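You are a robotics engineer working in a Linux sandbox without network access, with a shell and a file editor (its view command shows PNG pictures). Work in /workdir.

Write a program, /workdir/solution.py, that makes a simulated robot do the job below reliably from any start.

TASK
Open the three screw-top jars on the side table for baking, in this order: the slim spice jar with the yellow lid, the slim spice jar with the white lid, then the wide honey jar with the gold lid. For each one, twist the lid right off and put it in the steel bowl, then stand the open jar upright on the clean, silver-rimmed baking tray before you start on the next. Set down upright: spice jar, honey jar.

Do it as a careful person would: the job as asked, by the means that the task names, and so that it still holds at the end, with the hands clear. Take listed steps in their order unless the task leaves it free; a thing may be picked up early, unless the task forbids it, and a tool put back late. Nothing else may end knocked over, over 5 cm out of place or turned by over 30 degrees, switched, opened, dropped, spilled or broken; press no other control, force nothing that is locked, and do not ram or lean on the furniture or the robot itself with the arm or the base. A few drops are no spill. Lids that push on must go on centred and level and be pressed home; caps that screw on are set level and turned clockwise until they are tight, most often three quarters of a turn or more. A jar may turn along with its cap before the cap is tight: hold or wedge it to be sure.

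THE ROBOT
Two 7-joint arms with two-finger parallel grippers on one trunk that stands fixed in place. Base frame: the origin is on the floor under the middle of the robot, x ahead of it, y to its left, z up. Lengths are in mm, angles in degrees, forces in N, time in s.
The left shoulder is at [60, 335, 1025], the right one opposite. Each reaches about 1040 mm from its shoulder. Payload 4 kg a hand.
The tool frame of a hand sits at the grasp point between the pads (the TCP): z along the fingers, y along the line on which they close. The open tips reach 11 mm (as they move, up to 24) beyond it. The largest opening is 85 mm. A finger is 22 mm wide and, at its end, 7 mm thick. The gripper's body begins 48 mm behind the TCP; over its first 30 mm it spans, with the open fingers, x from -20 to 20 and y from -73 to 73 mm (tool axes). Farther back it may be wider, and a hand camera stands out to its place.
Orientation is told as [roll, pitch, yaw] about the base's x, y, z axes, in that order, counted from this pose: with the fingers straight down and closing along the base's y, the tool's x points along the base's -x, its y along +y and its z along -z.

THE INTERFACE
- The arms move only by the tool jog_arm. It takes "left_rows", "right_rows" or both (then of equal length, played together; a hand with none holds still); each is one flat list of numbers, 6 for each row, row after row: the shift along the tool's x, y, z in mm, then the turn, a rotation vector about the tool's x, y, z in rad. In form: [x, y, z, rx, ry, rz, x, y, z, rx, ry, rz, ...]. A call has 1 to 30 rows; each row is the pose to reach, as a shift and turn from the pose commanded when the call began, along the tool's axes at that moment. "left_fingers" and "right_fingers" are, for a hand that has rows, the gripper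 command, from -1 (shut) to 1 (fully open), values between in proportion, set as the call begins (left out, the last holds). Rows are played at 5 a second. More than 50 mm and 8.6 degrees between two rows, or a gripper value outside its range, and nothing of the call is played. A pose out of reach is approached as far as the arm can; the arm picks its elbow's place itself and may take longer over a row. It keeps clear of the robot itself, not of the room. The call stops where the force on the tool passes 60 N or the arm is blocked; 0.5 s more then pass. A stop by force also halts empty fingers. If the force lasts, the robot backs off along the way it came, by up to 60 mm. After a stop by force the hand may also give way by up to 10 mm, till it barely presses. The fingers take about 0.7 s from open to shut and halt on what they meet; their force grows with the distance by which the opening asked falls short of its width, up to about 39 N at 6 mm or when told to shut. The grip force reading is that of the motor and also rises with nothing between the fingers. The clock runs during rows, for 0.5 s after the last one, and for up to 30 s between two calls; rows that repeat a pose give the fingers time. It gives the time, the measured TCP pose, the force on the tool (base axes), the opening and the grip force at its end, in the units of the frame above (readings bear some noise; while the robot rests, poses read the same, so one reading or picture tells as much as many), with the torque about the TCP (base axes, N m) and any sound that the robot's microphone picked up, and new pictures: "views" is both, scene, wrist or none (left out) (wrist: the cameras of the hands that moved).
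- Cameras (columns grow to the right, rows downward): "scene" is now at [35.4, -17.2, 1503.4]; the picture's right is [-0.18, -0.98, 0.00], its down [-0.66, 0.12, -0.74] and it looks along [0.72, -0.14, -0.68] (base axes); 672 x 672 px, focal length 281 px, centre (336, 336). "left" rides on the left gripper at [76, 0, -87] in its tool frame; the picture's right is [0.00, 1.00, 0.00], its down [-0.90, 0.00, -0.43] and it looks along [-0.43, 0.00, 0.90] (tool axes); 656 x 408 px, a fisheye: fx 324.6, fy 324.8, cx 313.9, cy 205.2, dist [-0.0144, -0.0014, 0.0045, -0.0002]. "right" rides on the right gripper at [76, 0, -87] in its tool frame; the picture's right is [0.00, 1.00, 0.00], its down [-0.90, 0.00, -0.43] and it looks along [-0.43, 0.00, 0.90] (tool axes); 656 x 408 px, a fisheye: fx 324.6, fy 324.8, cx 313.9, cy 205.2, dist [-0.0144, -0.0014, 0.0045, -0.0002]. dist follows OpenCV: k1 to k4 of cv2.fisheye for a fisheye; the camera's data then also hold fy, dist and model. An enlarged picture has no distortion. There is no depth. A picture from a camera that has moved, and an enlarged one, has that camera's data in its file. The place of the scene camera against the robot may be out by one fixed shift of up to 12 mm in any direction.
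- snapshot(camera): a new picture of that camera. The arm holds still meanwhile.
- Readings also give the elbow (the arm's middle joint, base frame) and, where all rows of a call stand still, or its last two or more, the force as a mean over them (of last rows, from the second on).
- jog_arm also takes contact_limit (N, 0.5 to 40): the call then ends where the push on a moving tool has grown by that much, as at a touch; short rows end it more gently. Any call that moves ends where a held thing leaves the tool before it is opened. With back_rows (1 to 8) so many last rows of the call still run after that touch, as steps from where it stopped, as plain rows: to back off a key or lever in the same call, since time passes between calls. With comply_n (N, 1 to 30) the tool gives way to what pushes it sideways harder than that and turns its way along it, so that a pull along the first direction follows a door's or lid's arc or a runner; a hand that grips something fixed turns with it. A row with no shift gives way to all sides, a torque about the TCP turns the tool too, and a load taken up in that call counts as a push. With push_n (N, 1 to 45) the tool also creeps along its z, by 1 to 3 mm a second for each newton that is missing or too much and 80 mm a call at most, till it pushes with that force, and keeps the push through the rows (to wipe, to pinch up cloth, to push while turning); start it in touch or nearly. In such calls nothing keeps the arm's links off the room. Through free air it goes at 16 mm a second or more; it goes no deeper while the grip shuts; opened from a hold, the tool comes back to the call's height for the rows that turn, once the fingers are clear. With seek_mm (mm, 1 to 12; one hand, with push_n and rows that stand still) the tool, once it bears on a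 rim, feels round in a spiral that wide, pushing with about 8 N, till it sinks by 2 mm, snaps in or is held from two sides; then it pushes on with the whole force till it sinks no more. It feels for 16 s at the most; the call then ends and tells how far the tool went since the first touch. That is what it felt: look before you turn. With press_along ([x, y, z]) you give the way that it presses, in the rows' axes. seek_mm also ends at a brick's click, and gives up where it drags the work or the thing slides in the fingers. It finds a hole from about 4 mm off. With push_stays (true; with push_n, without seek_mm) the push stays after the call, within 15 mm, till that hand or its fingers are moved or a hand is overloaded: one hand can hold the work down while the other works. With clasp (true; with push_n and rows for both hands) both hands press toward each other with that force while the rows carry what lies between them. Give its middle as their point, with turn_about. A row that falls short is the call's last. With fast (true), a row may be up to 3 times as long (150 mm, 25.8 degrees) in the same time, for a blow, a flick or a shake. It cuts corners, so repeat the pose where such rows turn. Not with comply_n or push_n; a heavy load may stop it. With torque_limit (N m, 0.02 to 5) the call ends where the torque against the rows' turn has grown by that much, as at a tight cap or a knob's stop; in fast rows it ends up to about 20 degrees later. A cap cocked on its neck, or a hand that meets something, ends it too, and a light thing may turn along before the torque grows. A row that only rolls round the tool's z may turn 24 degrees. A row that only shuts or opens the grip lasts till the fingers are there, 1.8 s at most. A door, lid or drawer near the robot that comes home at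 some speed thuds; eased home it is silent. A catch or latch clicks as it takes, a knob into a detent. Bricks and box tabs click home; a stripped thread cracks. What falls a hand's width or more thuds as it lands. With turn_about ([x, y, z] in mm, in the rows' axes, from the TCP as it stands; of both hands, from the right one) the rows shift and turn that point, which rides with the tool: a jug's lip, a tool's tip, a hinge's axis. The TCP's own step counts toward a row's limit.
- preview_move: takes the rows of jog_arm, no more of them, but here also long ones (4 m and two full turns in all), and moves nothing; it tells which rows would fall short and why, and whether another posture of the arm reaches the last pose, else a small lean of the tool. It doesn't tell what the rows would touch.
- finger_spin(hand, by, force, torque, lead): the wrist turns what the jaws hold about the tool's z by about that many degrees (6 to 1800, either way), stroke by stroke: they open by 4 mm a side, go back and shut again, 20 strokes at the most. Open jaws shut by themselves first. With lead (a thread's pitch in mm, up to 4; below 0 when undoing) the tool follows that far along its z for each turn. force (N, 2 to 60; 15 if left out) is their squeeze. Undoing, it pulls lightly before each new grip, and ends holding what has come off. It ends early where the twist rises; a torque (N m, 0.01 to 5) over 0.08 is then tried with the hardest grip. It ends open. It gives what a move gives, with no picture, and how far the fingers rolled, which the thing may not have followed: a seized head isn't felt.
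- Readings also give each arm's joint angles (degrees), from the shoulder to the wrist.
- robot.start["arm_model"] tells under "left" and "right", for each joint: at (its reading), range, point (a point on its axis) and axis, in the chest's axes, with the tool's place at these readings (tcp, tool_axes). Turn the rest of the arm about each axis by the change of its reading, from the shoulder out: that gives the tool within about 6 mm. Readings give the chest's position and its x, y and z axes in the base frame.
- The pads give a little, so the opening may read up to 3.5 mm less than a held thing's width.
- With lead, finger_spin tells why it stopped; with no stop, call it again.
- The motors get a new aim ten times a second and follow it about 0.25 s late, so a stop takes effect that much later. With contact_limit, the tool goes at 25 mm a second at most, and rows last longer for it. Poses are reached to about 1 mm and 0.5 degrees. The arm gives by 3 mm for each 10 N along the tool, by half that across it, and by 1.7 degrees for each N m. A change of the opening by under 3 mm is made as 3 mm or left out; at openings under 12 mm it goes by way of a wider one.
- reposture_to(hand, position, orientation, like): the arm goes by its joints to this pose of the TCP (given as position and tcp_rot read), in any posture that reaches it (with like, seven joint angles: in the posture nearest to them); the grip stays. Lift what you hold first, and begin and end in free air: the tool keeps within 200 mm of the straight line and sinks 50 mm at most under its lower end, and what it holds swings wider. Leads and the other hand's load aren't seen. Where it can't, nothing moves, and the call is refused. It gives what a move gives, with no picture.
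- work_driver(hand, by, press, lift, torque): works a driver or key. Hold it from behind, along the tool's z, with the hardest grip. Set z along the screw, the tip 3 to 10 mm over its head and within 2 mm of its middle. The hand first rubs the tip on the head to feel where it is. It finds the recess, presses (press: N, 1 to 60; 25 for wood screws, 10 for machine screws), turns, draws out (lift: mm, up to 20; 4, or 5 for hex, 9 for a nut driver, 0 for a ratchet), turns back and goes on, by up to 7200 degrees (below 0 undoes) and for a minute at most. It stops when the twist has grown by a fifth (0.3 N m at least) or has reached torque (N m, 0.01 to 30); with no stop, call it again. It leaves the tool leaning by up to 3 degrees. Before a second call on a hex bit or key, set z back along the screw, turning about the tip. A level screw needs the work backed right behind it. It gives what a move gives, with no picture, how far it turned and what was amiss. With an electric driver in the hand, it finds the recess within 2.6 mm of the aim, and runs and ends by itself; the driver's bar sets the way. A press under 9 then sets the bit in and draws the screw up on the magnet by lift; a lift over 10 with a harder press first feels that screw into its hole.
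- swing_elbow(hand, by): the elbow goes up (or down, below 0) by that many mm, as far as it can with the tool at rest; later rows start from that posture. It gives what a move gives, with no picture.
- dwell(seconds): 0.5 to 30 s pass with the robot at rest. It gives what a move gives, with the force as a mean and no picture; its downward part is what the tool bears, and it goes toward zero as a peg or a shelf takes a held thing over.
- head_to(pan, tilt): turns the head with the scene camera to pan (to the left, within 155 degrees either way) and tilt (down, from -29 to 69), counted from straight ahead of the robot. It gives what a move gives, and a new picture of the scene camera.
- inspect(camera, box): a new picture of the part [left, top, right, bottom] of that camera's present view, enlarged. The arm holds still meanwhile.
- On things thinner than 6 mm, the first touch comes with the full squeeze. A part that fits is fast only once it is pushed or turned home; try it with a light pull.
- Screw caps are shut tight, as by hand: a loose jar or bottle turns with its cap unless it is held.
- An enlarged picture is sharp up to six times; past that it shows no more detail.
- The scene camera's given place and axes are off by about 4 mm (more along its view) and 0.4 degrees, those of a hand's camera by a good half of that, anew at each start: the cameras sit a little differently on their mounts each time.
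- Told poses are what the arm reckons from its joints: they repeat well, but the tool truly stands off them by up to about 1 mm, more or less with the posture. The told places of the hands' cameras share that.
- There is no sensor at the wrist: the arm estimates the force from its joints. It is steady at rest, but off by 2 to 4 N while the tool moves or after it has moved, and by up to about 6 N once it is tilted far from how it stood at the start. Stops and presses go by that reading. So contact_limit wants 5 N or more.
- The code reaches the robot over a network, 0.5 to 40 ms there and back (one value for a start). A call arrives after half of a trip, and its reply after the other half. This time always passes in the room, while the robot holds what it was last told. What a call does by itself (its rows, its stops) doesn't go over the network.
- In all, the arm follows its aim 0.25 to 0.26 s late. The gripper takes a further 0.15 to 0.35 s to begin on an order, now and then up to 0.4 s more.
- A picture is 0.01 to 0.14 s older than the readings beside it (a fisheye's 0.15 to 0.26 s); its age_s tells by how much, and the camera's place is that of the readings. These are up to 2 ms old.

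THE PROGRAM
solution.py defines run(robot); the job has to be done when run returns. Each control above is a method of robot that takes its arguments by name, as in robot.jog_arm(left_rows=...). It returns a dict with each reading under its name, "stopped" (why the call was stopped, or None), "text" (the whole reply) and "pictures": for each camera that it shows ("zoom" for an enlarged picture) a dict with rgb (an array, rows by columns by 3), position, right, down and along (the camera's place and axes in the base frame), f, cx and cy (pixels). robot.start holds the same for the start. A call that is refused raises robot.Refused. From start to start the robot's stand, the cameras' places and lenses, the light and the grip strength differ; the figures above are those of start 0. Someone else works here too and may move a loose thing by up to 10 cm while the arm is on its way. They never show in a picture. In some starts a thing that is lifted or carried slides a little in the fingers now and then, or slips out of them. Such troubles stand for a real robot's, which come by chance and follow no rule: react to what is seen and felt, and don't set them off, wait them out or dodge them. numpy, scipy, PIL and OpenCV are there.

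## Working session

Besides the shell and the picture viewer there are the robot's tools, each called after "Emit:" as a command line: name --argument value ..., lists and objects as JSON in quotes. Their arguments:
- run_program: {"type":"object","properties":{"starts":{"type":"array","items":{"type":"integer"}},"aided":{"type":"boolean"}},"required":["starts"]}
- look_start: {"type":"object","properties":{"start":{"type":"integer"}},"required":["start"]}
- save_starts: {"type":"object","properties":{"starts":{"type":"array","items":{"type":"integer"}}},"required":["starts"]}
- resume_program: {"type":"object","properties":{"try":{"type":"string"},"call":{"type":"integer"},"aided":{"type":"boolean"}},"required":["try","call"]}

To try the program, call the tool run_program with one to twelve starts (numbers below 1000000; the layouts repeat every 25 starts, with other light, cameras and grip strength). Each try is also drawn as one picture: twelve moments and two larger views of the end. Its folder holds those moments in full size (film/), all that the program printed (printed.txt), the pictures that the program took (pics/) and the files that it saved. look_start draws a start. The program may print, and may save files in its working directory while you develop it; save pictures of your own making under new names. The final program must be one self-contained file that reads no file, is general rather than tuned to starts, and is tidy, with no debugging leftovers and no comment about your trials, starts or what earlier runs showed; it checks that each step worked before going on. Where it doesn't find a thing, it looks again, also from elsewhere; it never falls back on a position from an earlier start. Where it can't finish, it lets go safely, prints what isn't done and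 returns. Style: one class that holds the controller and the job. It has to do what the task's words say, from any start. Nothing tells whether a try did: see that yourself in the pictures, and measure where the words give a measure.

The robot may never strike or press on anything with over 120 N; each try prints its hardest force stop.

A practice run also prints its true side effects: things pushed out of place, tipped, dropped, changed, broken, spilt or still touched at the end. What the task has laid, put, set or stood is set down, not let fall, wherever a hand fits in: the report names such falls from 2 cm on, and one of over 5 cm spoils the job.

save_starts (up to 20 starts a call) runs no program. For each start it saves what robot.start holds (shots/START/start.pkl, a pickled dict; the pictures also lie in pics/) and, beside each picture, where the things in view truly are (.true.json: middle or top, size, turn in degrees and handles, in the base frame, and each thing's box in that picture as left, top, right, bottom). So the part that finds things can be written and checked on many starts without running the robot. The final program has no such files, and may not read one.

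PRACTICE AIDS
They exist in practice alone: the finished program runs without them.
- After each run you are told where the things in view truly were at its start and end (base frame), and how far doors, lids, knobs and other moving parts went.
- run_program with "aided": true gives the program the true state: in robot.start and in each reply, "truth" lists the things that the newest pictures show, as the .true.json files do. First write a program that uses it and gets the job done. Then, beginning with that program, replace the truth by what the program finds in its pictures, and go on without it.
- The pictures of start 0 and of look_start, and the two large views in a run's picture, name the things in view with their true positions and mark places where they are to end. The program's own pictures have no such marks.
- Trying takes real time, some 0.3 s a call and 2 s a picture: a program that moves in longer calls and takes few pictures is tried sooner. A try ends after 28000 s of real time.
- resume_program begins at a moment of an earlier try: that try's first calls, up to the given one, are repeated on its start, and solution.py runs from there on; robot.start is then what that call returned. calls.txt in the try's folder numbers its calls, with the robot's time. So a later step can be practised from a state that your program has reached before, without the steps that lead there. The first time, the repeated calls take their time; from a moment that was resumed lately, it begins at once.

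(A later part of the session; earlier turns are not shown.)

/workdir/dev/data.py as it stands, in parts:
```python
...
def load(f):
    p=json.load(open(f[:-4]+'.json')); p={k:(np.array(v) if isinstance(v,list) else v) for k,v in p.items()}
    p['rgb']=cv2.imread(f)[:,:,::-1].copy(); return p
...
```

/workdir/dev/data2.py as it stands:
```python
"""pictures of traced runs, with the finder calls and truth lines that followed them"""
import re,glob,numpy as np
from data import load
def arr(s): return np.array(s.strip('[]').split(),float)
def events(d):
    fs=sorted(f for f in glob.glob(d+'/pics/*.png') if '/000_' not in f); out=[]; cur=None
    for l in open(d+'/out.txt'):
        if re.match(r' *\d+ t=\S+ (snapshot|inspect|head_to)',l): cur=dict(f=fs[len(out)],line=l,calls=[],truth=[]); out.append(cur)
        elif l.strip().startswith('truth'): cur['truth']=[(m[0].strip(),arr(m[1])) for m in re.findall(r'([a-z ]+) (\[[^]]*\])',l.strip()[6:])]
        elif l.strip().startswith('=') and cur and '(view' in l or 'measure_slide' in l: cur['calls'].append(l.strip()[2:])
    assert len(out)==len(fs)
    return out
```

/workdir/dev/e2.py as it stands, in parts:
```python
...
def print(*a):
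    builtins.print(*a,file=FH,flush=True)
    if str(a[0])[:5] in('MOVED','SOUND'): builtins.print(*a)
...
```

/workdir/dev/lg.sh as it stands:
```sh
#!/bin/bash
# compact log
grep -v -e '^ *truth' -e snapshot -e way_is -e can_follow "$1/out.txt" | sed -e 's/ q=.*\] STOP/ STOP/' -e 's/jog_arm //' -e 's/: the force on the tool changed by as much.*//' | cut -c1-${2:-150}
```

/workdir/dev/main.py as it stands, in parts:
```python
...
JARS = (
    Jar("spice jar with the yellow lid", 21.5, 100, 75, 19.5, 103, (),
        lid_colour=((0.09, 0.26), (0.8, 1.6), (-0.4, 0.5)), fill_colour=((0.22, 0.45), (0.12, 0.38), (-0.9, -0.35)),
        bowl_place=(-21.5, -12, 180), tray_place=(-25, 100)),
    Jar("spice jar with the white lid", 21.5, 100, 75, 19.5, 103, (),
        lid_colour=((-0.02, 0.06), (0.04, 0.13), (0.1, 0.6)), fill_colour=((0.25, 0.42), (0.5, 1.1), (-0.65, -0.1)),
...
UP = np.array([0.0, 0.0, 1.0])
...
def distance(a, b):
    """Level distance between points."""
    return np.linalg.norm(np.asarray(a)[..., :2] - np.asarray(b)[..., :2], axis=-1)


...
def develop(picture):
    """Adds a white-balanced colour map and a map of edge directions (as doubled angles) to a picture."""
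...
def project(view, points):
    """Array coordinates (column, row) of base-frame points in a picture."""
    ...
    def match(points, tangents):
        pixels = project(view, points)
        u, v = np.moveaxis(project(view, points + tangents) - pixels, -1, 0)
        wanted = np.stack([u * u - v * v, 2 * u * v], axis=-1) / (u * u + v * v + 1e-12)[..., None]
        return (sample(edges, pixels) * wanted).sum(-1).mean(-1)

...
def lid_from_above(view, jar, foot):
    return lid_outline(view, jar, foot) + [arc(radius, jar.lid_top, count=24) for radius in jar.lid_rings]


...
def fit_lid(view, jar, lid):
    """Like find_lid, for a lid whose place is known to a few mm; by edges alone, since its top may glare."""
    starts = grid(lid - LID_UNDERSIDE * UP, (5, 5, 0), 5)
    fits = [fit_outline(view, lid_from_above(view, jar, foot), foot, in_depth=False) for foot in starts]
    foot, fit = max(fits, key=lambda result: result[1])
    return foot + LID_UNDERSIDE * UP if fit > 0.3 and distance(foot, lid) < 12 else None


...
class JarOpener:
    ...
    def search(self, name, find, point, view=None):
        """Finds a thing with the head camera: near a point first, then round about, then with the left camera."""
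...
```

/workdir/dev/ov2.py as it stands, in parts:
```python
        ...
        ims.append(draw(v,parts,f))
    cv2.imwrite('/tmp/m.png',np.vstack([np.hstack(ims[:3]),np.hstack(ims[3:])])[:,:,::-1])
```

Emit:
run_program --starts '[19,20,21,22,23,24,25,26,27,28,29,30]' --aided true

```text
start 19: the program ran to its end; ended at 364 s after 250 calls; force stops 0; side effects: none; picture: runs/011_start19/film.png
truly, at the start (base frame, mm): spice jar middle [620.0, 50.0, 740.0], turned 180.0 degrees; baking tray top [900.0, 0.0, 694.0], turned -90.0 degrees; spice jar middle [620.0, -80.0, 740.0], turned 180.0 degrees; honey jar middle [620.0, -210.0, 738.0], turned 180.0 degrees; lid middle [620.0, -210.0, 782.0], turned 180.0 degrees; lid middle [620.0, -80.0, 784.0], turned 180.0 degrees; lid middle [620.0, 50.0, 784.0], turned 180.0 degrees; steel bowl middle [620.0, 230.0, 720.0], turned 180.0 degrees
truly, at the end (base frame, mm): spice jar middle [882.0, 98.0, 744.0], turned 177.0 degrees; baking tray top [900.0, 0.0, 694.0], turned -90.0 degrees; spice jar middle [884.0, 3.0, 744.0], turned 179.0 degrees; honey jar middle [882.0, -98.0, 742.0], turned -142.0 degrees; lid middle [619.0, 257.0, 712.0], turned 56.0 degrees; steel bowl middle [620.0, 227.0, 720.0], turned -180.0 degrees; lid middle [599.0, 212.0, 706.0], turned 32.0 degrees; lid middle [641.0, 214.0, 706.0], turned 32.0 degrees; floured tray middle [897.0, -564.0, 707.0], turned 180.0 degrees; cooling rack middle [820.0, 500.0, 699.0], turned -92.0 degrees
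truly, parts that move: right low cupboard door turns from 0 (shut) to 108 (open) degrees: 0 at the start, 0 to 0 on the way, 0 at the end
All jars stand open on the tray, their lids lie in the bowl.

start 20: the program ran to its end; ended at 475 s after 332 calls; force stops 0; side effects: none; picture: runs/011_start20/film.png
truly, at the start (base frame, mm): spice jar middle [620.0, 50.0, 740.0], turned 180.0 degrees; baking tray top [900.0, 0.0, 694.0], turned -90.0 degrees; spice jar middle [620.0, -80.0, 740.0], turned 180.0 degrees; honey jar middle [620.0, -210.0, 738.0], turned 180.0 degrees; lid middle [620.0, 50.0, 784.0], turned 180.0 degrees; lid middle [620.0, -210.0, 782.0], turned 180.0 degrees; steel bowl middle [620.0, 230.0, 720.0], turned 180.0 degrees; lid middle [620.0, -80.0, 784.0], turned 180.0 degrees
truly, at the end (base frame, mm): spice jar middle [871.0, 97.0, 744.0], turned 177.0 degrees; baking tray top [900.0, 0.0, 694.0], turned -90.0 degrees; spice jar middle [869.0, 1.0, 744.0], turned -179.0 degrees; honey jar middle [869.0, -114.0, 742.0], turned -153.0 degrees; lid middle [621.0, 255.0, 709.0], turned 138.0 degrees; steel bowl middle [621.0, 228.0, 720.0], turned -179.0 degrees; lid middle [600.0, 209.0, 706.0], turned 120.0 degrees; lid middle [647.0, 213.0, 706.0], turned 54.0 degrees; floured tray middle [897.0, -564.0, 707.0], turned 180.0 degrees; cooling rack middle [820.0, 500.0, 699.0], turned -92.0 degrees
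truly, parts that move: right low cupboard door turns from 0 (shut) to 108 (open) degrees: 0 at the start, 0 to 0 on the way, 0 at the end
All jars stand open on the tray, their lids lie in the bowl.

start 21: the program ran to its end; ended at 370 s after 256 calls; force stops 0; side effects: none; picture: runs/011_start21/film.png
truly, at the start (base frame, mm): spice jar middle [620.0, 50.0, 740.0], turned 180.0 degrees; baking tray top [900.0, 0.0, 694.0], turned -90.0 degrees; spice jar middle [620.0, -80.0, 740.0], turned 180.0 degrees; honey jar middle [620.0, -210.0, 738.0], turned 180.0 degrees; lid middle [620.0, -210.0, 782.0], turned 180.0 degrees; lid middle [620.0, -80.0, 784.0], turned 180.0 degrees; lid middle [620.0, 50.0, 784.0], turned 180.0 degrees; steel bowl middle [620.0, 230.0, 720.0], turned 180.0 degrees
truly, at the end (base frame, mm): spice jar middle [891.0, 93.0, 744.0], turned -121.0 degrees; baking tray top [900.0, 0.0, 694.0], turned -90.0 degrees; spice jar middle [891.0, -2.0, 744.0], turned 179.0 degrees; honey jar middle [888.0, -115.0, 742.0], turned 162.0 degrees; lid middle [620.0, 259.0, 709.0], turned 13.0 degrees; steel bowl middle [619.0, 231.0, 720.0], turned 180.0 degrees; lid middle [594.0, 217.0, 706.0], turned 100.0 degrees; lid middle [642.0, 214.0, 706.0], turned 31.0 degrees; floured tray middle [897.0, -564.0, 707.0], turned 180.0 degrees; cooling rack middle [820.0, 500.0, 699.0], turned -92.0 degrees
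truly, parts that move: right low cupboard door turns from 0 (shut) to 108 (open) degrees: 0 at the start, 0 to 0 on the way, 0 at the end
All jars stand open on the tray, their lids lie in the bowl.

start 22: the program ran to its end; ended at 365 s after 250 calls; force stops 0; side effects: none; picture: runs/011_start22/film.png
truly, at the start (base frame, mm): spice jar middle [620.0, 50.0, 740.0], turned 180.0 degrees; baking tray top [900.0, 0.0, 694.0], turned -90.0 degrees; spice jar middle [620.0, -80.0, 740.0], turned 180.0 degrees; honey jar middle [620.0, -210.0, 738.0], turned 180.0 degrees; lid middle [620.0, 50.0, 784.0], turned 180.0 degrees; lid middle [620.0, -210.0, 782.0], turned 180.0 degrees; steel bowl middle [620.0, 230.0, 720.0], turned 180.0 degrees; lid middle [620.0, -80.0, 784.0], turned 180.0 degrees
truly, at the end (base frame, mm): spice jar middle [875.0, 105.0, 744.0], turned 179.0 degrees; spice jar middle [875.0, 10.0, 744.0], turned 179.0 degrees; honey jar middle [875.0, -90.0, 742.0], turned -161.0 degrees; lid middle [621.0, 260.0, 709.0], turned -37.0 degrees; steel bowl middle [620.0, 231.0, 720.0], turned 179.0 degrees; lid middle [596.0, 217.0, 706.0], turned 30.0 degrees; lid middle [644.0, 216.0, 706.0], turned 123.0 degrees; floured tray middle [897.0, -564.0, 707.0], turned 180.0 degrees; cooling rack middle [820.0, 500.0, 699.0], turned -92.0 degrees
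truly, parts that move: right low cupboard door turns from 0 (shut) to 108 (open) degrees: 0 at the start, 0 to 0 on the way, 0 at the end
All jars stand open on the tray, their lids lie in the bowl.

start 23: the program ran to its end; ended at 349 s after 235 calls; force stops 0; side effects: none; picture: runs/011_start23/film.png
truly, at the start (base frame, mm): spice jar middle [620.0, 50.0, 740.0], turned 180.0 degrees; baking tray top [900.0, 0.0, 694.0], turned -90.0 degrees; spice jar middle [620.0, -80.0, 740.0], turned 180.0 degrees; honey jar middle [620.0, -210.0, 738.0], turned 180.0 degrees; lid middle [620.0, -210.0, 782.0], turned 180.0 degrees; lid middle [620.0, -80.0, 784.0], turned 180.0 degrees; lid middle [620.0, 50.0, 784.0], turned 180.0 degrees; steel bowl middle [620.0, 230.0, 720.0], turned 180.0 degrees
truly, at the end (base frame, mm): spice jar middle [883.0, 93.0, 744.0], turned 178.0 degrees; baking tray top [900.0, 0.0, 694.0], turned -90.0 degrees; spice jar middle [884.0, -1.0, 744.0], turned 177.0 degrees; honey jar middle [881.0, -117.0, 742.0], turned -156.0 degrees; lid middle [621.0, 258.0, 718.0], turned 57.0 degrees; steel bowl middle [620.0, 227.0, 720.0], turned 180.0 degrees; lid middle [599.0, 215.0, 706.0], turned 121.0 degrees; lid middle [641.0, 213.0, 706.0], turned 119.0 degrees; floured tray middle [897.0, -564.0, 707.0], turned -180.0 degrees; cooling rack middle [820.0, 500.0, 699.0], turned -92.0 degrees
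truly, parts that move: right low cupboard door turns from 0 (shut) to 108 (open) degrees: 0 at the start, 0 to 0 on the way, 0 at the end
All jars stand open on the tray, their lids lie in the bowl.

start 24: the program ran to its end; ended at 397 s after 265 calls; force stops 0; side effects: none; picture: runs/011_start24/film.png
truly, at the start (base frame, mm): spice jar middle [620.0, 50.0, 740.0], turned 180.0 degrees; baking tray top [900.0, 0.0, 694.0], turned -90.0 degrees; spice jar middle [620.0, -80.0, 740.0], turned 180.0 degrees; honey jar middle [620.0, -210.0, 738.0], turned 180.0 degrees; lid middle [620.0, -210.0, 782.0], turned 180.0 degrees; lid middle [620.0, -80.0, 784.0], turned 180.0 degrees; lid middle [620.0, 50.0, 784.0], turned 180.0 degrees; steel bowl middle [620.0, 230.0, 720.0], turned 180.0 degrees
truly, at the end (base frame, mm): spice jar middle [871.0, 92.0, 744.0], turned 179.0 degrees; baking tray top [900.0, 0.0, 694.0], turned -90.0 degrees; spice jar middle [872.0, -2.0, 744.0], turned 180.0 degrees; honey jar middle [870.0, -118.0, 742.0], turned -155.0 degrees; lid middle [619.0, 263.0, 719.0], turned 63.0 degrees; steel bowl middle [620.0, 230.0, 720.0], turned -180.0 degrees; lid middle [599.0, 220.0, 706.0], turned 123.0 degrees; lid middle [641.0, 219.0, 706.0], turned 33.0 degrees; floured tray middle [897.0, -564.0, 707.0], turned -180.0 degrees; cooling rack middle [820.0, 500.0, 699.0], turned -92.0 degrees
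truly, parts that move: right low cupboard door turns from 0 (shut) to 108 (open) degrees: 0 at the start, 0 to 0 on the way, 0 at the end
All jars stand open on the tray, their lids lie in the bowl.

start 25: the program ran to its end; ended at 455 s after 297 calls; force stops 0; side effects: none; picture: runs/011_start25/film.png
truly, at the start (base frame, mm): spice jar middle [670.0, 50.0, 740.0], turned 180.0 degrees; baking tray top [950.0, 0.0, 694.0], turned -90.0 degrees; spice jar middle [670.0, -80.0, 740.0], turned 180.0 degrees; honey jar middle [670.0, -210.0, 738.0], turned 180.0 degrees; lid middle [670.0, -210.0, 782.0], turned 180.0 degrees; lid middle [670.0, -80.0, 784.0], turned 180.0 degrees; lid middle [670.0, 50.0, 784.0], turned 180.0 degrees; steel bowl middle [670.0, 230.0, 720.0], turned 180.0 degrees
truly, at the end (base frame, mm): spice jar middle [932.0, 99.0, 744.0], turned 180.0 degrees; baking tray top [950.0, 0.0, 694.0], turned -90.0 degrees; spice jar middle [930.0, 4.0, 744.0], turned 177.0 degrees; honey jar middle [632.0, 15.0, 738.0], turned -152.0 degrees; steel bowl middle [670.0, 229.0, 720.0], turned -180.0 degrees; lid middle [647.0, 219.0, 706.0], turned 127.0 degrees; lid middle [691.0, 218.0, 706.0], turned 125.0 degrees; lid middle [631.0, 15.0, 785.0], turned 32.0 degrees; floured tray middle [947.0, -564.0, 707.0], turned 180.0 degrees; cooling rack middle [870.0, 500.0, 699.0], turned -92.0 degrees
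truly, parts that move: right low cupboard door turns from 0 (shut) to 108 (open) degrees: 0 at the start, 0 to 0 on the way, 0 at the end
Stopped: the lid of the honey jar doesn't come off
Not done: open the honey jar; put the lid of the honey jar in the bowl; stand the honey jar on the tray

start 26: the program ran to its end; ended at 331 s after 219 calls; force stops 0; side effects: none; picture: runs/011_start26/film.png
truly, at the start (base frame, mm): spice jar middle [620.0, 100.0, 740.0], turned 180.0 degrees; baking tray top [900.0, 50.0, 694.0], turned -90.0 degrees; spice jar middle [620.0, -30.0, 740.0], turned 180.0 degrees; honey jar middle [620.0, -160.0, 738.0], turned 180.0 degrees; lid middle [620.0, -160.0, 782.0], turned 180.0 degrees; lid middle [620.0, -30.0, 784.0], turned 180.0 degrees; lid middle [620.0, 100.0, 784.0], turned 180.0 degrees; steel bowl middle [620.0, 280.0, 720.0], turned 180.0 degrees
truly, at the end (base frame, mm): spice jar middle [866.0, 140.0, 744.0], turned 178.0 degrees; baking tray top [900.0, 50.0, 694.0], turned -90.0 degrees; spice jar middle [863.0, 45.0, 744.0], turned 178.0 degrees; honey jar middle [860.0, -71.0, 742.0], turned -162.0 degrees; lid middle [619.0, 308.0, 709.0], turned 50.0 degrees; steel bowl middle [620.0, 279.0, 720.0], turned 179.0 degrees; lid middle [597.0, 264.0, 706.0], turned 123.0 degrees; lid middle [643.0, 264.0, 706.0], turned 31.0 degrees; floured tray middle [897.0, -514.0, 707.0], turned 180.0 degrees; cooling rack middle [820.0, 550.0, 699.0], turned -92.0 degrees
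truly, parts that move: right low cupboard door turns from 0 (shut) to 108 (open) degrees: 0 at the start, 0 to 0 on the way, 0 at the end
All jars stand open on the tray, their lids lie in the bowl.

start 27: the program ran to its end; ended at 396 s after 274 calls; force stops 0; side effects: none; picture: runs/011_start27/film.png
truly, at the start (base frame, mm): spice jar middle [620.0, 50.0, 740.0], turned 180.0 degrees; baking tray top [900.0, 0.0, 694.0], turned -90.0 degrees; spice jar middle [620.0, -80.0, 740.0], turned 180.0 degrees; honey jar middle [620.0, -210.0, 738.0], turned 180.0 degrees; lid middle [620.0, -210.0, 782.0], turned 180.0 degrees; lid middle [620.0, 50.0, 784.0], turned 180.0 degrees; steel bowl middle [620.0, 230.0, 720.0], turned 180.0 degrees; lid middle [620.0, -80.0, 784.0], turned 180.0 degrees
truly, at the end (base frame, mm): spice jar middle [883.0, 103.0, 744.0], turned 177.0 degrees; baking tray top [900.0, 0.0, 694.0], turned -90.0 degrees; spice jar middle [885.0, 8.0, 744.0], turned 179.0 degrees; honey jar middle [886.0, -91.0, 742.0], turned -153.0 degrees; lid middle [619.0, 261.0, 718.0], turned 57.0 degrees; steel bowl middle [620.0, 229.0, 720.0], turned -180.0 degrees; lid middle [597.0, 217.0, 706.0], turned 33.0 degrees; lid middle [640.0, 218.0, 706.0], turned 30.0 degrees; floured tray middle [897.0, -564.0, 707.0], turned -180.0 degrees; cooling rack middle [820.0, 500.0, 699.0], turned -92.0 degrees
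truly, parts that move: right low cupboard door turns from 0 (shut) to 108 (open) degrees: 0 at the start, 0 to 0 on the way, 0 at the end
All jars stand open on the tray, their lids lie in the bowl.

start 28: the program ran to its end; ended at 363 s after 250 calls; force stops 0; side effects: none; picture: runs/011_start28/film.png
truly, at the start (base frame, mm): spice jar middle [670.0, 50.0, 740.0], turned 180.0 degrees; baking tray top [950.0, 0.0, 694.0], turned -90.0 degrees; spice jar middle [670.0, -80.0, 740.0], turned 180.0 degrees; honey jar middle [670.0, -210.0, 738.0], turned 180.0 degrees; steel bowl middle [670.0, 230.0, 720.0], turned 180.0 degrees; lid middle [670.0, -210.0, 782.0], turned 180.0 degrees; lid middle [670.0, 50.0, 784.0], turned 180.0 degrees; lid middle [670.0, -80.0, 784.0], turned 180.0 degrees
truly, at the end (base frame, mm): spice jar middle [918.0, 91.0, 744.0], turned 179.0 degrees; baking tray top [950.0, 0.0, 694.0], turned -90.0 degrees; spice jar middle [917.0, -5.0, 744.0], turned 179.0 degrees; honey jar middle [901.0, -120.0, 742.0], turned -167.0 degrees; lid middle [672.0, 260.0, 719.0], turned 46.0 degrees; steel bowl middle [670.0, 228.0, 720.0], turned 180.0 degrees; lid middle [649.0, 218.0, 706.0], turned 33.0 degrees; lid middle [691.0, 215.0, 706.0], turned 33.0 degrees; floured tray middle [947.0, -564.0, 707.0], turned 180.0 degrees; cooling rack middle [870.0, 500.0, 699.0], turned -92.0 degrees
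truly, parts that move: right low cupboard door turns from 0 (shut) to 108 (open) degrees: 0 at the start, 0 to 0 on the way, 0 at the end
All jars stand open on the tray, their lids lie in the bowl.

start 29: the program ran to its end; ended at 360 s after 242 calls; force stops 0; side effects: none; picture: runs/011_start29/film.png
truly, at the start (base frame, mm): spice jar middle [620.0, 100.0, 740.0], turned 180.0 degrees; baking tray top [900.0, 50.0, 694.0], turned -90.0 degrees; spice jar middle [620.0, -30.0, 740.0], turned 180.0 degrees; honey jar middle [620.0, -160.0, 738.0], turned 180.0 degrees; lid middle [620.0, -160.0, 782.0], turned 180.0 degrees; lid middle [620.0, -30.0, 784.0], turned 180.0 degrees; lid middle [620.0, 100.0, 784.0], turned 180.0 degrees; steel bowl middle [620.0, 280.0, 720.0], turned 180.0 degrees
truly, at the end (base frame, mm): spice jar middle [872.0, 143.0, 744.0], turned 177.0 degrees; baking tray top [900.0, 50.0, 694.0], turned -90.0 degrees; spice jar middle [884.0, 50.0, 744.0], turned 178.0 degrees; honey jar middle [885.0, -66.0, 742.0], turned -169.0 degrees; lid middle [619.0, 310.0, 709.0], turned -44.0 degrees; steel bowl middle [619.0, 282.0, 720.0], turned -180.0 degrees; lid middle [595.0, 266.0, 706.0], turned 125.0 degrees; lid middle [644.0, 267.0, 706.0], turned 33.0 degrees; floured tray middle [897.0, -514.0, 707.0], turned 180.0 degrees; cooling rack middle [820.0, 550.0, 699.0], turned -92.0 degrees
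truly, parts that move: right low cupboard door turns from 0 (shut) to 108 (open) degrees: 0 at the start, 0 to 0 on the way, 0 at the end
All jars stand open on the tray, their lids lie in the bowl.

start 30: the program ran to its end; ended at 394 s after 261 calls; force stops 0; side effects: none; picture: runs/011_start30/film.png
truly, at the start (base frame, mm): spice jar middle [620.0, 50.0, 740.0], turned 180.0 degrees; baking tray top [900.0, 0.0, 694.0], turned -90.0 degrees; spice jar middle [620.0, -80.0, 740.0], turned 180.0 degrees; honey jar middle [620.0, -210.0, 738.0], turned 180.0 degrees; lid middle [620.0, -210.0, 782.0], turned 180.0 degrees; lid middle [620.0, -80.0, 784.0], turned 180.0 degrees; lid middle [620.0, 50.0, 784.0], turned 180.0 degrees; steel bowl middle [620.0, 230.0, 720.0], turned 180.0 degrees
truly, at the end (base frame, mm): spice jar middle [882.0, 106.0, 744.0], turned 179.0 degrees; baking tray top [900.0, 0.0, 694.0], turned -90.0 degrees; spice jar middle [882.0, 10.0, 744.0], turned 179.0 degrees; honey jar middle [882.0, -90.0, 742.0], turned -154.0 degrees; lid middle [621.0, 257.0, 710.0], turned 60.0 degrees; steel bowl middle [621.0, 226.0, 720.0], turned 179.0 degrees; lid middle [597.0, 212.0, 706.0], turned 124.0 degrees; lid middle [645.0, 211.0, 706.0], turned 122.0 degrees; floured tray middle [897.0, -564.0, 707.0], turned 180.0 degrees; cooling rack middle [820.0, 500.0, 699.0], turned -92.0 degrees
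truly, parts that move: right low cupboard door turns from 0 (shut) to 108 (open) degrees: 0 at the start, 0 to 0 on the way, 0 at the end
All jars stand open on the tray, their lids lie in the bowl.
```

```bash
cd /workdir; dev/lg.sh runs/011_start25 112 | sed -n '/twist_lid_off(honey)/,$p' | sed 's/ q=.*//' | head -120
```

```text
>> twist_lid_off(honey)
>> centre_over_lid(honey, [636.1  15.1 774.6], 12.0)
192 t=287.1 left p=[636.4, 15.0, 859.1] r=[-0.3, 0.0, -123.1] F=[-1.8, 0.8, 2.5] w=80.8
     = fit_lid(view, honey, [636.1  15.1 774.6]) -> [637.2  16.6 774.6] 0.2s
194 t=290.2 left p=[636.0, 15.1, 860.0] r=[0.2, 0.5, 147.1] F=[0.2, 1.6, 0.5] w=80.8
     = fit_lid(view, honey, [636.1  15.1 774.6]) -> [640.8  11.7 774.6] 0.2s
     = centre_over_lid(honey, [636.1  15.1 774.6], 12.0) -> [636.5  12.4 774.6] 0.6s
>> feel_lid(honey, [636.5  12.4 774.6])
196 t=292.0 left p=[636.1, 12.5, 836.2] r=[0.0, 0.4, 147.2] F=[-0.4, 1.1, 0.1] w=0.0
197 t=294.6 left p=[637.0, 12.3, 813.5] r=[0.0, 0.3, 147.2] F=[-1.8, 0.8, 2.5] w=0.0 STOP stopped in row 10 (lef
198 t=295.7 left p=[636.9, 12.6, 825.5] r=[0.0, 0.4, 147.2] F=[0.0, 1.0, -0.7] w=0.0
199 t=297.4 left p=[636.7, 12.7, 825.2] r=[0.1, 0.4, 147.2] F=[0.3, 1.3, 0.1] w=79.6
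     = feel_lid(honey, [636.5  12.4 774.6]) -> 774.5604487197168 0.0s
200 t=298.9 left p=[636.2, 12.1, 796.7] r=[-0.1, -0.3, 147.1] F=[-0.4, -0.4, 1.7] w=79.6
201 t=300.7 left p=[637.9, 13.8, 798.3] r=[-0.5, -0.1, 147.2] F=[-1.6, 4.3, 1.0] w=59.2
202 t=303.6 left p=[637.2, 14.5, 799.0] r=[-0.5, 0.1, -123.2] F=[0.2, 4.7, 1.7] w=59.2
203 t=304.7 left p=[636.2, 12.4, 797.8] r=[-0.2, -0.1, -123.1] F=[-0.5, 1.3, 0.5] w=74.0
204 t=307.6 left p=[636.9, 12.5, 798.1] r=[-0.1, 0.0, 147.0] F=[-2.6, 0.7, 0.5] w=74.0
205 t=309.2 left p=[638.1, 13.6, 798.9] r=[-0.5, 0.2, 147.2] F=[-1.5, 2.7, 2.4] w=59.2
206 t=312.1 left p=[637.9, 14.8, 799.9] r=[0.0, 0.5, -122.8] F=[-0.5, 5.3, 3.2] w=59.2
>> lift_if_free([636.5  12.4 798.9])
207 t=313.0 left p=[637.5, 15.6, 801.3] r=[0.1, 0.6, -122.8] F=[0.6, 4.8, -3.4] w=59.2
208 t=313.9 left p=[637.7, 15.1, 799.8] r=[0.2, 0.5, -122.8] F=[0.1, 4.4, 2.2] w=59.2
     = lift_if_free([636.5  12.4 798.9]) -> False 0.0s
209 t=315.9 left p=[638.0, 15.6, 799.7] r=[0.2, 0.5, -122.8] F=[-0.4, 0.7, 1.5] w=74.0
210 t=319.0 left p=[635.5, 9.0, 798.4] r=[0.3, 0.0, 146.7] F=[-0.9, 1.0, 1.8] w=74.0
211 t=321.0 left p=[638.9, 12.5, 800.7] r=[-0.1, -0.1, 147.1] F=[0.9, 3.1, 3.0] w=58.8
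212 t=323.9 left p=[638.8, 14.1, 801.6] r=[-0.1, 0.1, -123.0] F=[0.6, 6.7, 2.0] w=58.8
>> lift_if_free([636.5  12.4 799.9])
213 t=324.8 left p=[638.3, 14.4, 802.5] r=[0.0, 0.2, -122.9] F=[2.0, 6.1, -2.5] w=58.8
214 t=325.7 left p=[638.2, 14.2, 801.5] r=[0.0, 0.1, -122.9] F=[0.9, 5.2, 2.5] w=58.8
     = lift_if_free([636.5  12.4 799.9]) -> False 0.0s
215 t=327.6 left p=[638.7, 15.1, 801.7] r=[-0.1, 0.1, -122.9] F=[-0.4, 0.3, 0.4] w=74.0
216 t=330.6 left p=[633.7, 7.4, 797.7] r=[0.3, -0.2, 146.6] F=[1.1, 3.0, 1.2] w=74.4
217 t=331.5 left p=[635.6, 11.1, 800.0] r=[0.0, 0.2, 147.1] F=[-1.7, 0.3, 0.7] w=74.0
218 t=333.3 left p=[637.7, 13.8, 801.1] r=[-0.3, 0.1, 147.4] F=[0.2, 3.1, 0.7] w=59.2
219 t=336.9 left p=[645.9, 30.0, 805.6] r=[0.1, 1.5, -121.9] F=[5.0, 20.4, 5.7] w=39.2
>> lift_if_free([636.5  12.4 800.9])
220 t=337.8 left p=[645.7, 29.7, 805.9] r=[0.1, 1.4, -121.9] F=[6.9, 20.3, 0.2] w=39.2
221 t=338.7 left p=[646.0, 30.1, 805.6] r=[0.2, 1.3, -122.0] F=[6.8, 21.0, 5.9] w=39.2
     = lift_if_free([636.5  12.4 800.9]) -> False 0.0s
222 t=341.7 left p=[649.2, 37.1, 805.7] r=[-0.1, 2.2, -121.7] F=[-2.2, 0.5, 0.9] w=74.0
223 t=344.8 left p=[630.9, -3.5, 798.5] r=[1.4, 0.5, 146.3] F=[5.1, 11.7, 3.1] w=76.0
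224 t=346.1 left p=[629.6, 3.5, 799.0] r=[0.7, 0.0, 146.6] F=[2.4, 2.6, -1.6] w=74.4
225 t=347.2 left p=[635.7, 11.9, 801.5] r=[0.5, -0.3, 147.0] F=[-0.7, 2.1, -0.1] w=74.0
226 t=348.8 left p=[635.4, 11.8, 801.7] r=[0.4, -0.3, 146.9] F=[0.0, 1.3, 2.9] w=58.8
227 t=351.7 left p=[635.6, 14.9, 803.0] r=[-0.5, -0.1, -123.0] F=[-2.4, 6.1, 3.0] w=58.8
>> lift_if_free([636.5  12.4 801.9])
228 t=352.6 left p=[634.9, 14.1, 805.5] r=[-0.6, -0.1, -123.0] F=[-0.5, 4.1, -1.8] w=58.8
229 t=353.5 left p=[635.5, 14.2, 802.7] r=[-0.2, 0.0, -122.7] F=[-3.2, 4.9, 2.6] w=58.8
     = lift_if_free([636.5  12.4 801.9]) -> False 0.0s
230 t=355.6 left p=[634.8, 15.4, 803.0] r=[-0.2, 0.0, -122.6] F=[-0.1, 0.0, 0.1] w=74.8
231 t=358.7 left p=[637.3, 8.5, 801.1] r=[0.1, 0.0, 146.5] F=[-0.7, 1.7, 0.3] w=74.8
232 t=359.6 left p=[636.5, 12.5, 802.2] r=[0.1, 0.0, 147.1] F=[-1.6, -0.3, 0.2] w=74.8
233 t=361.4 left p=[635.9, 11.9, 802.5] r=[0.5, 0.1, 146.9] F=[-2.0, -1.1, 2.8] w=59.2
234 t=364.3 left p=[636.0, 16.1, 802.8] r=[-0.3, 0.3, -122.7] F=[-3.7, 3.4, 4.1] w=59.2
>> lift_if_free([636.5  12.4 801.9])
235 t=365.2 left p=[636.0, 15.2, 805.3] r=[-0.3, 0.2, -122.7] F=[-1.1, 3.2, -1.8] w=59.2
236 t=366.1 left p=[636.3, 15.4, 802.7] r=[-0.2, 0.3, -122.7] F=[-3.2, 3.9, 3.1] w=59.2
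     = lift_if_free([636.5  12.4 801.9]) -> False 0.0s
237 t=368.1 left p=[635.9, 16.4, 802.9] r=[-0.2, 0.3, -122.7] F=[0.4, 0.1, -0.1] w=74.0
238 t=371.2 left p=[636.8, 8.0, 801.0] r=[0.3, 0.0, 147.0] F=[-0.1, 1.0, -0.1] w=74.0
239 t=372.1 left p=[637.1, 12.8, 802.3] r=[0.1, 0.3, 146.7] F=[0.8, 0.7, -0.2] w=74.0
240 t=374.1 left p=[636.6, 11.7, 802.6] r=[0.3, 0.2, 146.7] F=[-0.7, -1.5, 1.5] w=59.2
241 t=377.0 left p=[636.3, 16.3, 802.7] r=[-0.1, 0.1, -122.9] F=[-2.6, 3.8, 3.4] w=59.2
>> lift_if_free([636.5  12.4 801.9])
242 t=377.9 left p=[636.3, 15.9, 804.3] r=[-0.1, 0.1, -122.9] F=[-2.8, 3.8, -0.6] w=59.2
243 t=378.8 left p=[636.3, 16.4, 802.6] r=[-0.1, 0.1, -122.9] F=[-3.6, 4.2, 4.6] w=59.2
     = lift_if_free([636.5  12.4 801.9]) -> False 0.0s
244 t=380.3 left p=[636.2, 16.3, 802.3] r=[-0.2, 0.1, -122.8] F=[0.0, 1.5, 1.2] w=74.0
245 t=383.4 left p=[637.2, 8.9, 801.6] r=[0.4, 0.3, 146.6] F=[-1.0, 1.8, 0.1] w=74.0
246 t=385.2 left p=[637.8, 9.3, 801.9] r=[0.3, 0.2, 146.7] F=[-1.3, 1.7, -0.8] w=58.8
247 t=388.1 left p=[637.8, 14.5, 802.3] r=[-0.2, 0.3, -123.3] F=[-3.1, 8.4, 2.8] w=58.8
>> lift_if_free([636.5  12.4 801.9])
248 t=389.1 left p=[637.7, 13.5, 804.6] r=[-0.1, 0.2, -123.3] F=[-1.6, 8.2, -1.4] w=58.8
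249 t=389.9 left p=[637.7, 14.5, 802.1] r=[-0.1, 0.3, -123.2] F=[-2.1, 9.4, 3.5] w=58.8
     = lift_if_free([636.5  12.4 801.9]) -> False 0.0s
250 t=391.9 left p=[637.8, 15.9, 801.5] r=[-0.5, 0.5, -123.0] F=[-0.5, 0.0, 1.3] w=74.8
251 t=394.8 left p=[636.0, 5.5, 801.4] r=[0.7, 0.8, 146.6] F=[-1.1, 0.0, 0.4] w=74.8
252 t=395.7 left p=[636.5, 12.1, 802.7] r=[-0.1, 0.2, 147.1] F=[-2.3, 1.2, 0.7] w=74.8
253 t=397.4 left p=[636.3, 11.6, 802.9] r=[0.1, 0.2, 147.0] F=[-2.5, 0.7, 3.6] w=59.2
254 t=400.2 left p=[636.1, 15.9, 803.1] r=[-0.4, 0.2, -123.0] F=[-3.3, 4.3, 3.0] w=59.2
>> lift_if_free([636.5  12.4 801.9])
255 t=401.2 left p=[636.3, 14.6, 805.3] r=[-0.2, 0.1, -123.0] F=[-2.6, 5.0, -1.1] w=59.2
256 t=402.1 left p=[636.3, 15.0, 803.1] r=[-0.3, 0.1, -123.1] F=[-3.1, 4.6, 3.4] w=59.2
     = lift_if_free([636.5  12.4 801.9]) -> False 0.0s
257 t=404.2 left p=[635.7, 16.2, 802.9] r=[-0.4, 0.1, -123.0] F=[-0.7, 0.6, -1.4] w=74.0
258 t=407.1 left p=[637.7, 8.5, 801.9] r=[-0.1, 0.5, 146.8] F=[-0.3, 1.7, -0.8] w=74.4
259 t=408.0 left p=[636.4, 11.7, 801.3] r=[0.2, 0.1, 146.9] F=[0.1, 0.3, 0.4] w=74.4
260 t=409.8 left p=[636.3, 12.1, 801.8] r=[0.5, 0.3, 147.2] F=[1.6, -1.6, 2.7] w=58.8
261 t=412.7 left p=[636.5, 16.4, 802.3] r=[-0.3, -0.1, -122.9] F=[-3.8, 5.0, 3.5] w=58.8
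>> lift_if_free([636.5  12.4 801.9])
262 t=413.6 left p=[636.4, 16.0, 804.3] r=[-0.4, -0.3, -122.8] F=[-1.9, 4.4, -0.8] w=58.8
263 t=414.5 left p=[636.4, 15.7, 802.1] r=[-0.3, -0.1, -122.8] F=[-3.2, 4.6, 5.1] w=58.8
     = lift_if_free([636.5  12.4 801.9]) -> False 0.0s
264 t=415.9 left p=[636.1, 15.5, 801.7] r=[-0.4, 0.0, -122.8] F=[-2.3, 1.1, 0.6] w=74.8
265 t=419.0 left p=[637.0, 8.9, 800.7] r=[0.2, 0.3, 147.1] F=[0.2, -0.7, -0.1] w=74.8
266 t=420.8 left p=[637.5, 9.2, 801.7] r=[0.0, 0.3, 147.1] F=[1.5, 4.0, -0.5] w=59.6
267 t=423.7 left p=[637.5, 14.5, 802.3] r=[-0.2, 0.3, -122.9] F=[-2.0, 10.5, 3.8] w=59.6
>> lift_if_free([636.5  12.4 801.9])
268 t=424.6 left p=[637.5, 13.7, 804.7] r=[0.0, 0.1, -122.9] F=[-1.7, 7.8, -2.3] w=59.2
269 t=425.5 left p=[637.2, 13.7, 802.1] r=[-0.1, 0.2, -122.9] F=[-2.2, 8.5, 2.7] w=59.6
     = lift_if_free([636.5  12.4 801.9]) -> False 0.0s
270 t=427.5 left p=[636.2, 15.1, 801.6] r=[-0.4, 0.5, -122.8] F=[-1.3, -1.2, 1.1] w=74.4
271 t=430.6 left p=[637.6, 6.2, 802.5] r=[0.7, 1.0, 146.7] F=[-0.4, 1.2, 1.2] w=74.4
272 t=431.5 left p=[636.4, 12.8, 800.8] r=[0.2, -0.2, 147.2] F=[-2.2, -0.5, 0.3] w=74.4
273 t=433.3 left p=[635.6, 12.6, 801.6] r=[0.3, -0.2, 147.1] F=[-1.7, -1.7, -0.3] w=58.4
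274 t=436.2 left p=[635.5, 15.0, 801.9] r=[-0.6, 0.4, -122.6] F=[-2.0, 4.6, 3.9] w=58.4
>> lift_if_free([636.5  12.4 801.9])
275 t=437.1 left p=[635.5, 14.4, 804.7] r=[-0.7, 0.2, -122.7] F=[-1.7, 3.1, 0.5] w=58.4
276 t=438.0 left p=[635.8, 14.8, 801.9] r=[-0.6, 0.3, -122.7] F=[-2.6, 4.3, 2.4] w=58.4
     = lift_if_free([636.5  12.4 801.9]) -> False 0.0s
277 t=439.6 left p=[635.6, 14.9, 802.0] r=[-0.6, 0.4, -122.6] F=[-0.5, -0.2, 0.3] w=74.4
>> let_go()
278 t=440.7 left p=[635.6, 14.9, 801.9] r=[-0.6, 0.4, -122.6] F=[-0.7, -0.1, 0.3] w=85.2
279 t=441.8 left p=[636.1, 12.9, 849.1] r=[-0.1, 0.0, -123.1] F=[-2.0, -0.2, 0.2] w=85.2
280 t=444.5 left p=[558.5, 400.4, 999.9] r=[0.0, 0.1, -180.0] F=[-1.5, 0.6, 1.1] w=85.2
>> stand_down(honey)
281 t=445.5 dwell 
282 t=446.5 right p=[637.2, 15.1, 736.1] r=[-0.5, 77.9, -168.4] F=[-2.1, 0.3, -0.9] w=67.2 STOP stopped in row 3
```

```bash
cd /workdir; cat > dev/tw.py <<'EOF'
import re,sys,numpy as np
np.set_printoptions(precision=1,suppress=True)
for d in sys.argv[1:]:
    L=[l for l in open(d+'/out.txt')]; out=[]; truth=None
    P=lambda l:np.array(eval(re.search(r'p=(\[.*?\])',l)[1])); F=lambda l:np.array(eval(re.search(r'F=(\[.*?\])',l)[1]))
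    for i,l in enumerate(L):
        if l.strip().startswith('truth'): truth=[(m[0].strip(),np.array(m[1].strip('[]').split(),float)) for m in re.findall(r'([a-z ]+) (\[[^]]*\])',l.strip()[6:])]
        m=re.search(r'= centre_over_lid\((\w+), \[([^]]*)\].* -> \[([^]]*)\]',l)
        if m:
            a,b=[np.array(m[k].split(),float) for k in (2,3)]; t=min([p for n,p in truth if n=='lid'],key=lambda p:np.linalg.norm(p-b))
            out.append(f"\n   {m[1]:6s} right cam {(a-t)[:2]} two-view {(b-t)[:2]}")
        if l.startswith('>> lift_if_free'): out.append(f"| side {np.linalg.norm(F(L[i-1])[:2]):.0f} rise {P(L[i+1])[2]-P(L[i-1])[2]:.1f} dF {F(L[i+1])[2]-F(L[i-1])[2]:.0f}")
    print(d[-7:],' '.join(out)[:900])
EOF
python3 dev/tw.py runs/010* runs/011* | cut -c1-200
```

```text
_start1 
   yellow right cam [-0.7  0. ] two-view [-0.7  0. ] | side 2 rise 2.5 dF -5 | side 3 rise 2.0 dF -4 | side 0 rise 5.2 dF -0 
   white  right cam [-1.8  0.3] two-view [-0.4  0.1] | side 2 rise 2.6 dF -6 | side 2 rise 2.6 dF -5 | side 2 rise 4.9 dF -0 
   honey  right cam [-0.6 -0.3] two-view [ 0.6 -0.6] | side 5 rise 2.2 dF -4 | side 1 rise 4.5 dF -1
start10 
   yellow right cam [1.7 0. ] two-view [1.7 0. ] | side 2 rise 1.8 dF -9 | side 2 rise 4.1 dF -1 
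   white  right cam [ 1.6 -0.5] two-view [0.5 0. ] | side 2 rise 1.9 dF -5 | side 3 rise 4.9 dF -0 
   honey  right cam [ 1.1 -0.1] two-view [ 1.1 -0.1] | side 3 rise 1.6 dF -2 | side 2 rise 5.2 dF -0
_start5 
   yellow right cam [-2.5 -0.8] two-view [-2.5 -0.8] | side 5 rise 2.2 dF -5 | side 4 rise 1.4 dF -5 | side 4 rise 4.8 dF -1 
   white  right cam [-2.3  0.5] two-view [0.2 0.3] | side 2 rise 2.5 dF -7 | side 1 rise 4.4 dF -0 
   honey  right cam [-2.1 -1. ] two-view [ 0.3 -0.5] | side 2 rise 2.0 dF -7 | side 2 rise 1.5 dF -8 | side 2 rise 4.6 dF -1
_start6 
   yellow right cam [ 3.2 -0.3] two-view [ 0.9 -0.4] | side 2 rise 1.8 dF -7 | side 1 rise 1.6 dF -6 | side 2 rise 5.1 dF -1 
   white  right cam [2.1 0.2] two-view [0.7 1. ] | side 3 rise 2.1 dF -6 | side 2 rise 3.7 dF -2 
   honey  right cam [4.8 0.1] two-view [ 0.7 -1.7] | side 3 rise 0.1 dF -6 | side 6 rise 0.0 dF -6 | side 4 rise 3.4 dF -3
start19 
   yellow right cam [ 2.3 -1.3] two-view [-0.1 -0.9] | side 2 rise 2.2 dF -5 | side 2 rise 5.1 dF 0 
   white  right cam [ 0.2 -0.8] two-view [-0.7 -0.5] | side 2 rise 1.6 dF -7 | side 2 rise 4.5 dF -1 
   honey  right cam [1.6 0.7] two-view [-0.9 -0.8] | side 2 rise 2.1 dF -6 | side 3 rise 1.7 dF -8 | side 2 rise 5.3 dF 0
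start20 
   yellow right cam [ 0.5 -0.1] two-view [ 0.  -0.4] | side 3 rise 1.4 dF -4 | side 1 rise 2.8 dF -6 | side 1 rise 4.4 dF -0 
   white  right cam [ 0.1 -0.6] two-view [0.5 0.2] | side 1 rise 2.0 dF -6 | side 1 rise 3.8 dF -2 
   honey  right cam [ 0.3 -0.1] two-view [-0.1 -4.1] | side 5 rise 1.2 dF -5 | side 6 rise 1.1 dF -4 | side 5 rise 2.7 dF -2 | side 5 rise 3.8 dF -1
start21 
   yellow right cam [2.5 0.1] two-view [-0.9  1.1] | side 1 rise 2.9 dF -6 | side 2 rise 2.9 dF -6 | side 1 rise 5.3 dF -1 
   white  right cam [ 2.5 -0.5] two-view [-0.3  1.1] | side 3 rise 1.1 dF -7 | side 2 rise 4.8 dF -0 
   honey  right cam [3.8 0.8] two-view [-1.6 -0.8] | side 2 rise 2.3 dF -4 | side 5 rise 2.2 dF -4 | side 4 rise 5.4 dF -0
start22 
   yellow right cam [-0.5 -1. ] two-view [-0.3  0.4] | side 2 rise 2.5 dF -5 | side 3 rise 3.8 dF -0 
   white  right cam [-1.7 -0.4] two-view [-0.1  0.4] | side 2 rise 2.2 dF -3 | side 1 rise 2.4 dF -6 | side 0 rise 5.3 dF -1 
   honey  right cam [ 0.1 -1.9] two-view [ 0.1 -0.2] | side 0 rise 0.9 dF -7 | side 1 rise 5.1 dF 0
start23 
   yellow right cam [ 1.2 -0.7] two-view [-0.2 -0.6] | side 1 rise 2.4 dF -6 | side 0 rise 1.9 dF -5 | side 1 rise 5.0 dF 0 
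   white  right cam [ 2.5 -0.2] two-view [ 0.4 -1. ] | side 1 rise 2.5 dF -6 | side 2 rise 2.8 dF -7 | side 1 rise 5.3 dF 0 
   honey  right cam [ 1.7 -0.8] two-view [-0.6 -1.9] | side 5 rise 1.8 dF -3 | side 4 rise 1.3 dF -6 | side 2 rise 5.2 dF -1
start24 
   yellow right cam [3.4 1.3] two-view [-0.6  0.9] | side 1 rise 3.0 dF -6 | side 3 rise 2.0 dF -4 | side 1 rise 4.5 dF 0 
   white  right cam [1.5 0.6] two-view [-1.3  0.7] | side 3 rise 0.9 dF -6 | side 1 rise 4.6 dF -0 
   honey  right cam [3.2 1.6] two-view [ 0.  -3.9] | side 7 rise 0.7 dF -6 | side 6 rise 0.5 dF -6 | side 4 rise 2.1 dF -5 | side 3 rise 3.9 dF -1
start25 
   yellow right cam [-1.1 -1.8] two-view [-0.2 -0.3] | side 2 rise 2.6 dF -7 | side 1 rise 2.9 dF -5 | side 1 rise 5.0 dF -1 
   white  right cam [-2.5 -1.3] two-view [-0.6  0. ] | side 1 rise 2.3 dF -5 | side 1 rise 2.6 dF -6 | side 2 rise 4.5 dF -2 
   honey  right cam [-1.9  0.1] two-view [-1.5 -2.6] | side 5 rise 1.4 dF -7 | side 7 rise 0.9 dF -4 | side 21 rise 0.3 dF -6 | side 7 rise 2.5 dF -5 | side 5 rise 2.5 dF -6 | side 5 rise 1.6 dF -4 | 
start26 
   yellow right cam [ 0.8 -0.4] two-view [-0.3 -0.4] | side 1 rise 2.8 dF -5 | side 2 rise 2.5 dF -6 | side 1 rise 5.5 dF 0 
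   white  right cam [ 0.4 -0.3] two-view [ 0.2 -1. ] | side 0 rise 2.6 dF -6 | side 1 rise 5.4 dF -0 
   honey  right cam [ 0.6 -0.4] two-view [-1.1 -1.7] | side 2 rise 2.4 dF -4 | side 2 rise 2.3 dF -4 | side 1 rise 5.0 dF -0
start27 
   yellow right cam [-1.6 -0.2] two-view [-0.8  0.4] | side 1 rise 2.8 dF -6 | side 1 rise 4.2 dF -3 
   white  right cam [-2.7 -1.7] two-view [-0.9 -0.4] | side 1 rise 2.3 dF -5 | side 1 rise 4.7 dF -2 
   honey  right cam [-0.7  0. ] two-view [-1.4 -0.8] | side 3 rise 2.1 dF -6 | side 2 rise 2.4 dF -7 | side 2 rise 6.1 dF -2
start28 
   yellow right cam [3.5 1.9] two-view [-0.2  0.7] | side 1 rise 2.6 dF -6 | side 1 rise 4.6 dF 0 
   white  right cam [3.9 0.7] two-view [-0.1  0.2] | side 2 rise 2.2 dF -7 | side 2 rise 4.8 dF -2 
   honey  right cam [3.1 2.1] two-view [-1.  -0.1] | side 1 rise 1.6 dF -4 | side 4 rise 1.4 dF -6 | side 1 rise 4.9 dF -0
start29 
   yellow right cam [3.7 1.3] two-view [-0.5  0.9] | side 2 rise 2.9 dF -4 | side 1 rise 2.3 dF -6 | side 1 rise 4.6 dF -0 
   white  right cam [3.5 0.5] two-view [-0.5 -0.1] | side 1 rise 2.6 dF -4 | side 3 rise 5.8 dF -0 
   honey  right cam [3.9 1.3] two-view [-0.3 -0.4] | side 1 rise 2.0 dF -7 | side 1 rise 4.9 dF 1
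start30 
   yellow right cam [-2.1 -0.4] two-view [-0.4  0.3] | side 1 rise 2.9 dF -7 | side 1 rise 2.6 dF -6 | side 2 rise 4.7 dF -2 
   white  right cam [-3.7 -2.1] two-view [0.1 0.6] | side 2 rise 2.6 dF -7 | side 2 rise 5.1 dF -5 | side 1 rise 5.8 dF -3 
   honey  right cam [-0.7 -1. ] two-view [ 0.3 -0.9] | side 2 rise 1.9 dF -7 | side 1 rise 1.6 dF -6 | side 1 rise 5.3 dF -1
```

```bash
cd /workdir/dev; cat > t9.py <<'EOF'
from data2 import *
from main import *
import pickle
np.set_printoptions(precision=1,suppress=True,linewidth=200)
K={'yellow':0,'white':1,'honey':2}; out=[]
for d in sorted(glob.glob('/workdir/runs/01[01]_*')):
    for e in events(d):
        for c in e['calls']:
            m=re.match(r'(?:fit|find)_lid\(view, (\w+), (\[[^]]*\])(?:, 12)?\) -> (None|\[[^]]*\])',c)
            if m:
                lid=arr(m[2]); t=min([p for n,p in e['truth'] if n=='lid'],key=lambda p:distance(p,lid))
                out.append(dict(d=d[-7:],k=K[m[1]],f=e['f'],lid=lid,t=t))
pickle.dump(out,open('/tmp/over.pkl','wb'))
ims=[]
for o in out:
    if o['k']==2 and o['d'][-2:] in('20','24','25','29'):
        v=develop(load(o['f'])); r=fit_lid(v,JARS[2],o['lid']); foot=r-85*UP
        S=3.6; c=project(v,foot+90*UP); M=np.array([[S,0,240-S*c[0]],[0,S,250-S*c[1]]])
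        im=cv2.warpAffine(v['rgb'],M,(480,500),flags=cv2.INTER_CUBIC)
        for p,_ in lid_from_above(v,JARS[2],foot):
            for u in project(v,foot+p): cv2.circle(im,tuple(int(round(x)) for x in M@[*u,1]),2,(0,0,255),-1)
        cv2.putText(im,f"{o['d']} {(r-o['t'])[:2]}",(5,20),0,0.6,(255,0,0),2); ims.append(im)
cv2.imwrite('/tmp/m.png',np.vstack([np.hstack(ims[0::2]),np.hstack(ims[1::2])])[:,:,::-1])
EOF
python3 t9.py
```

```text
(no output)
```

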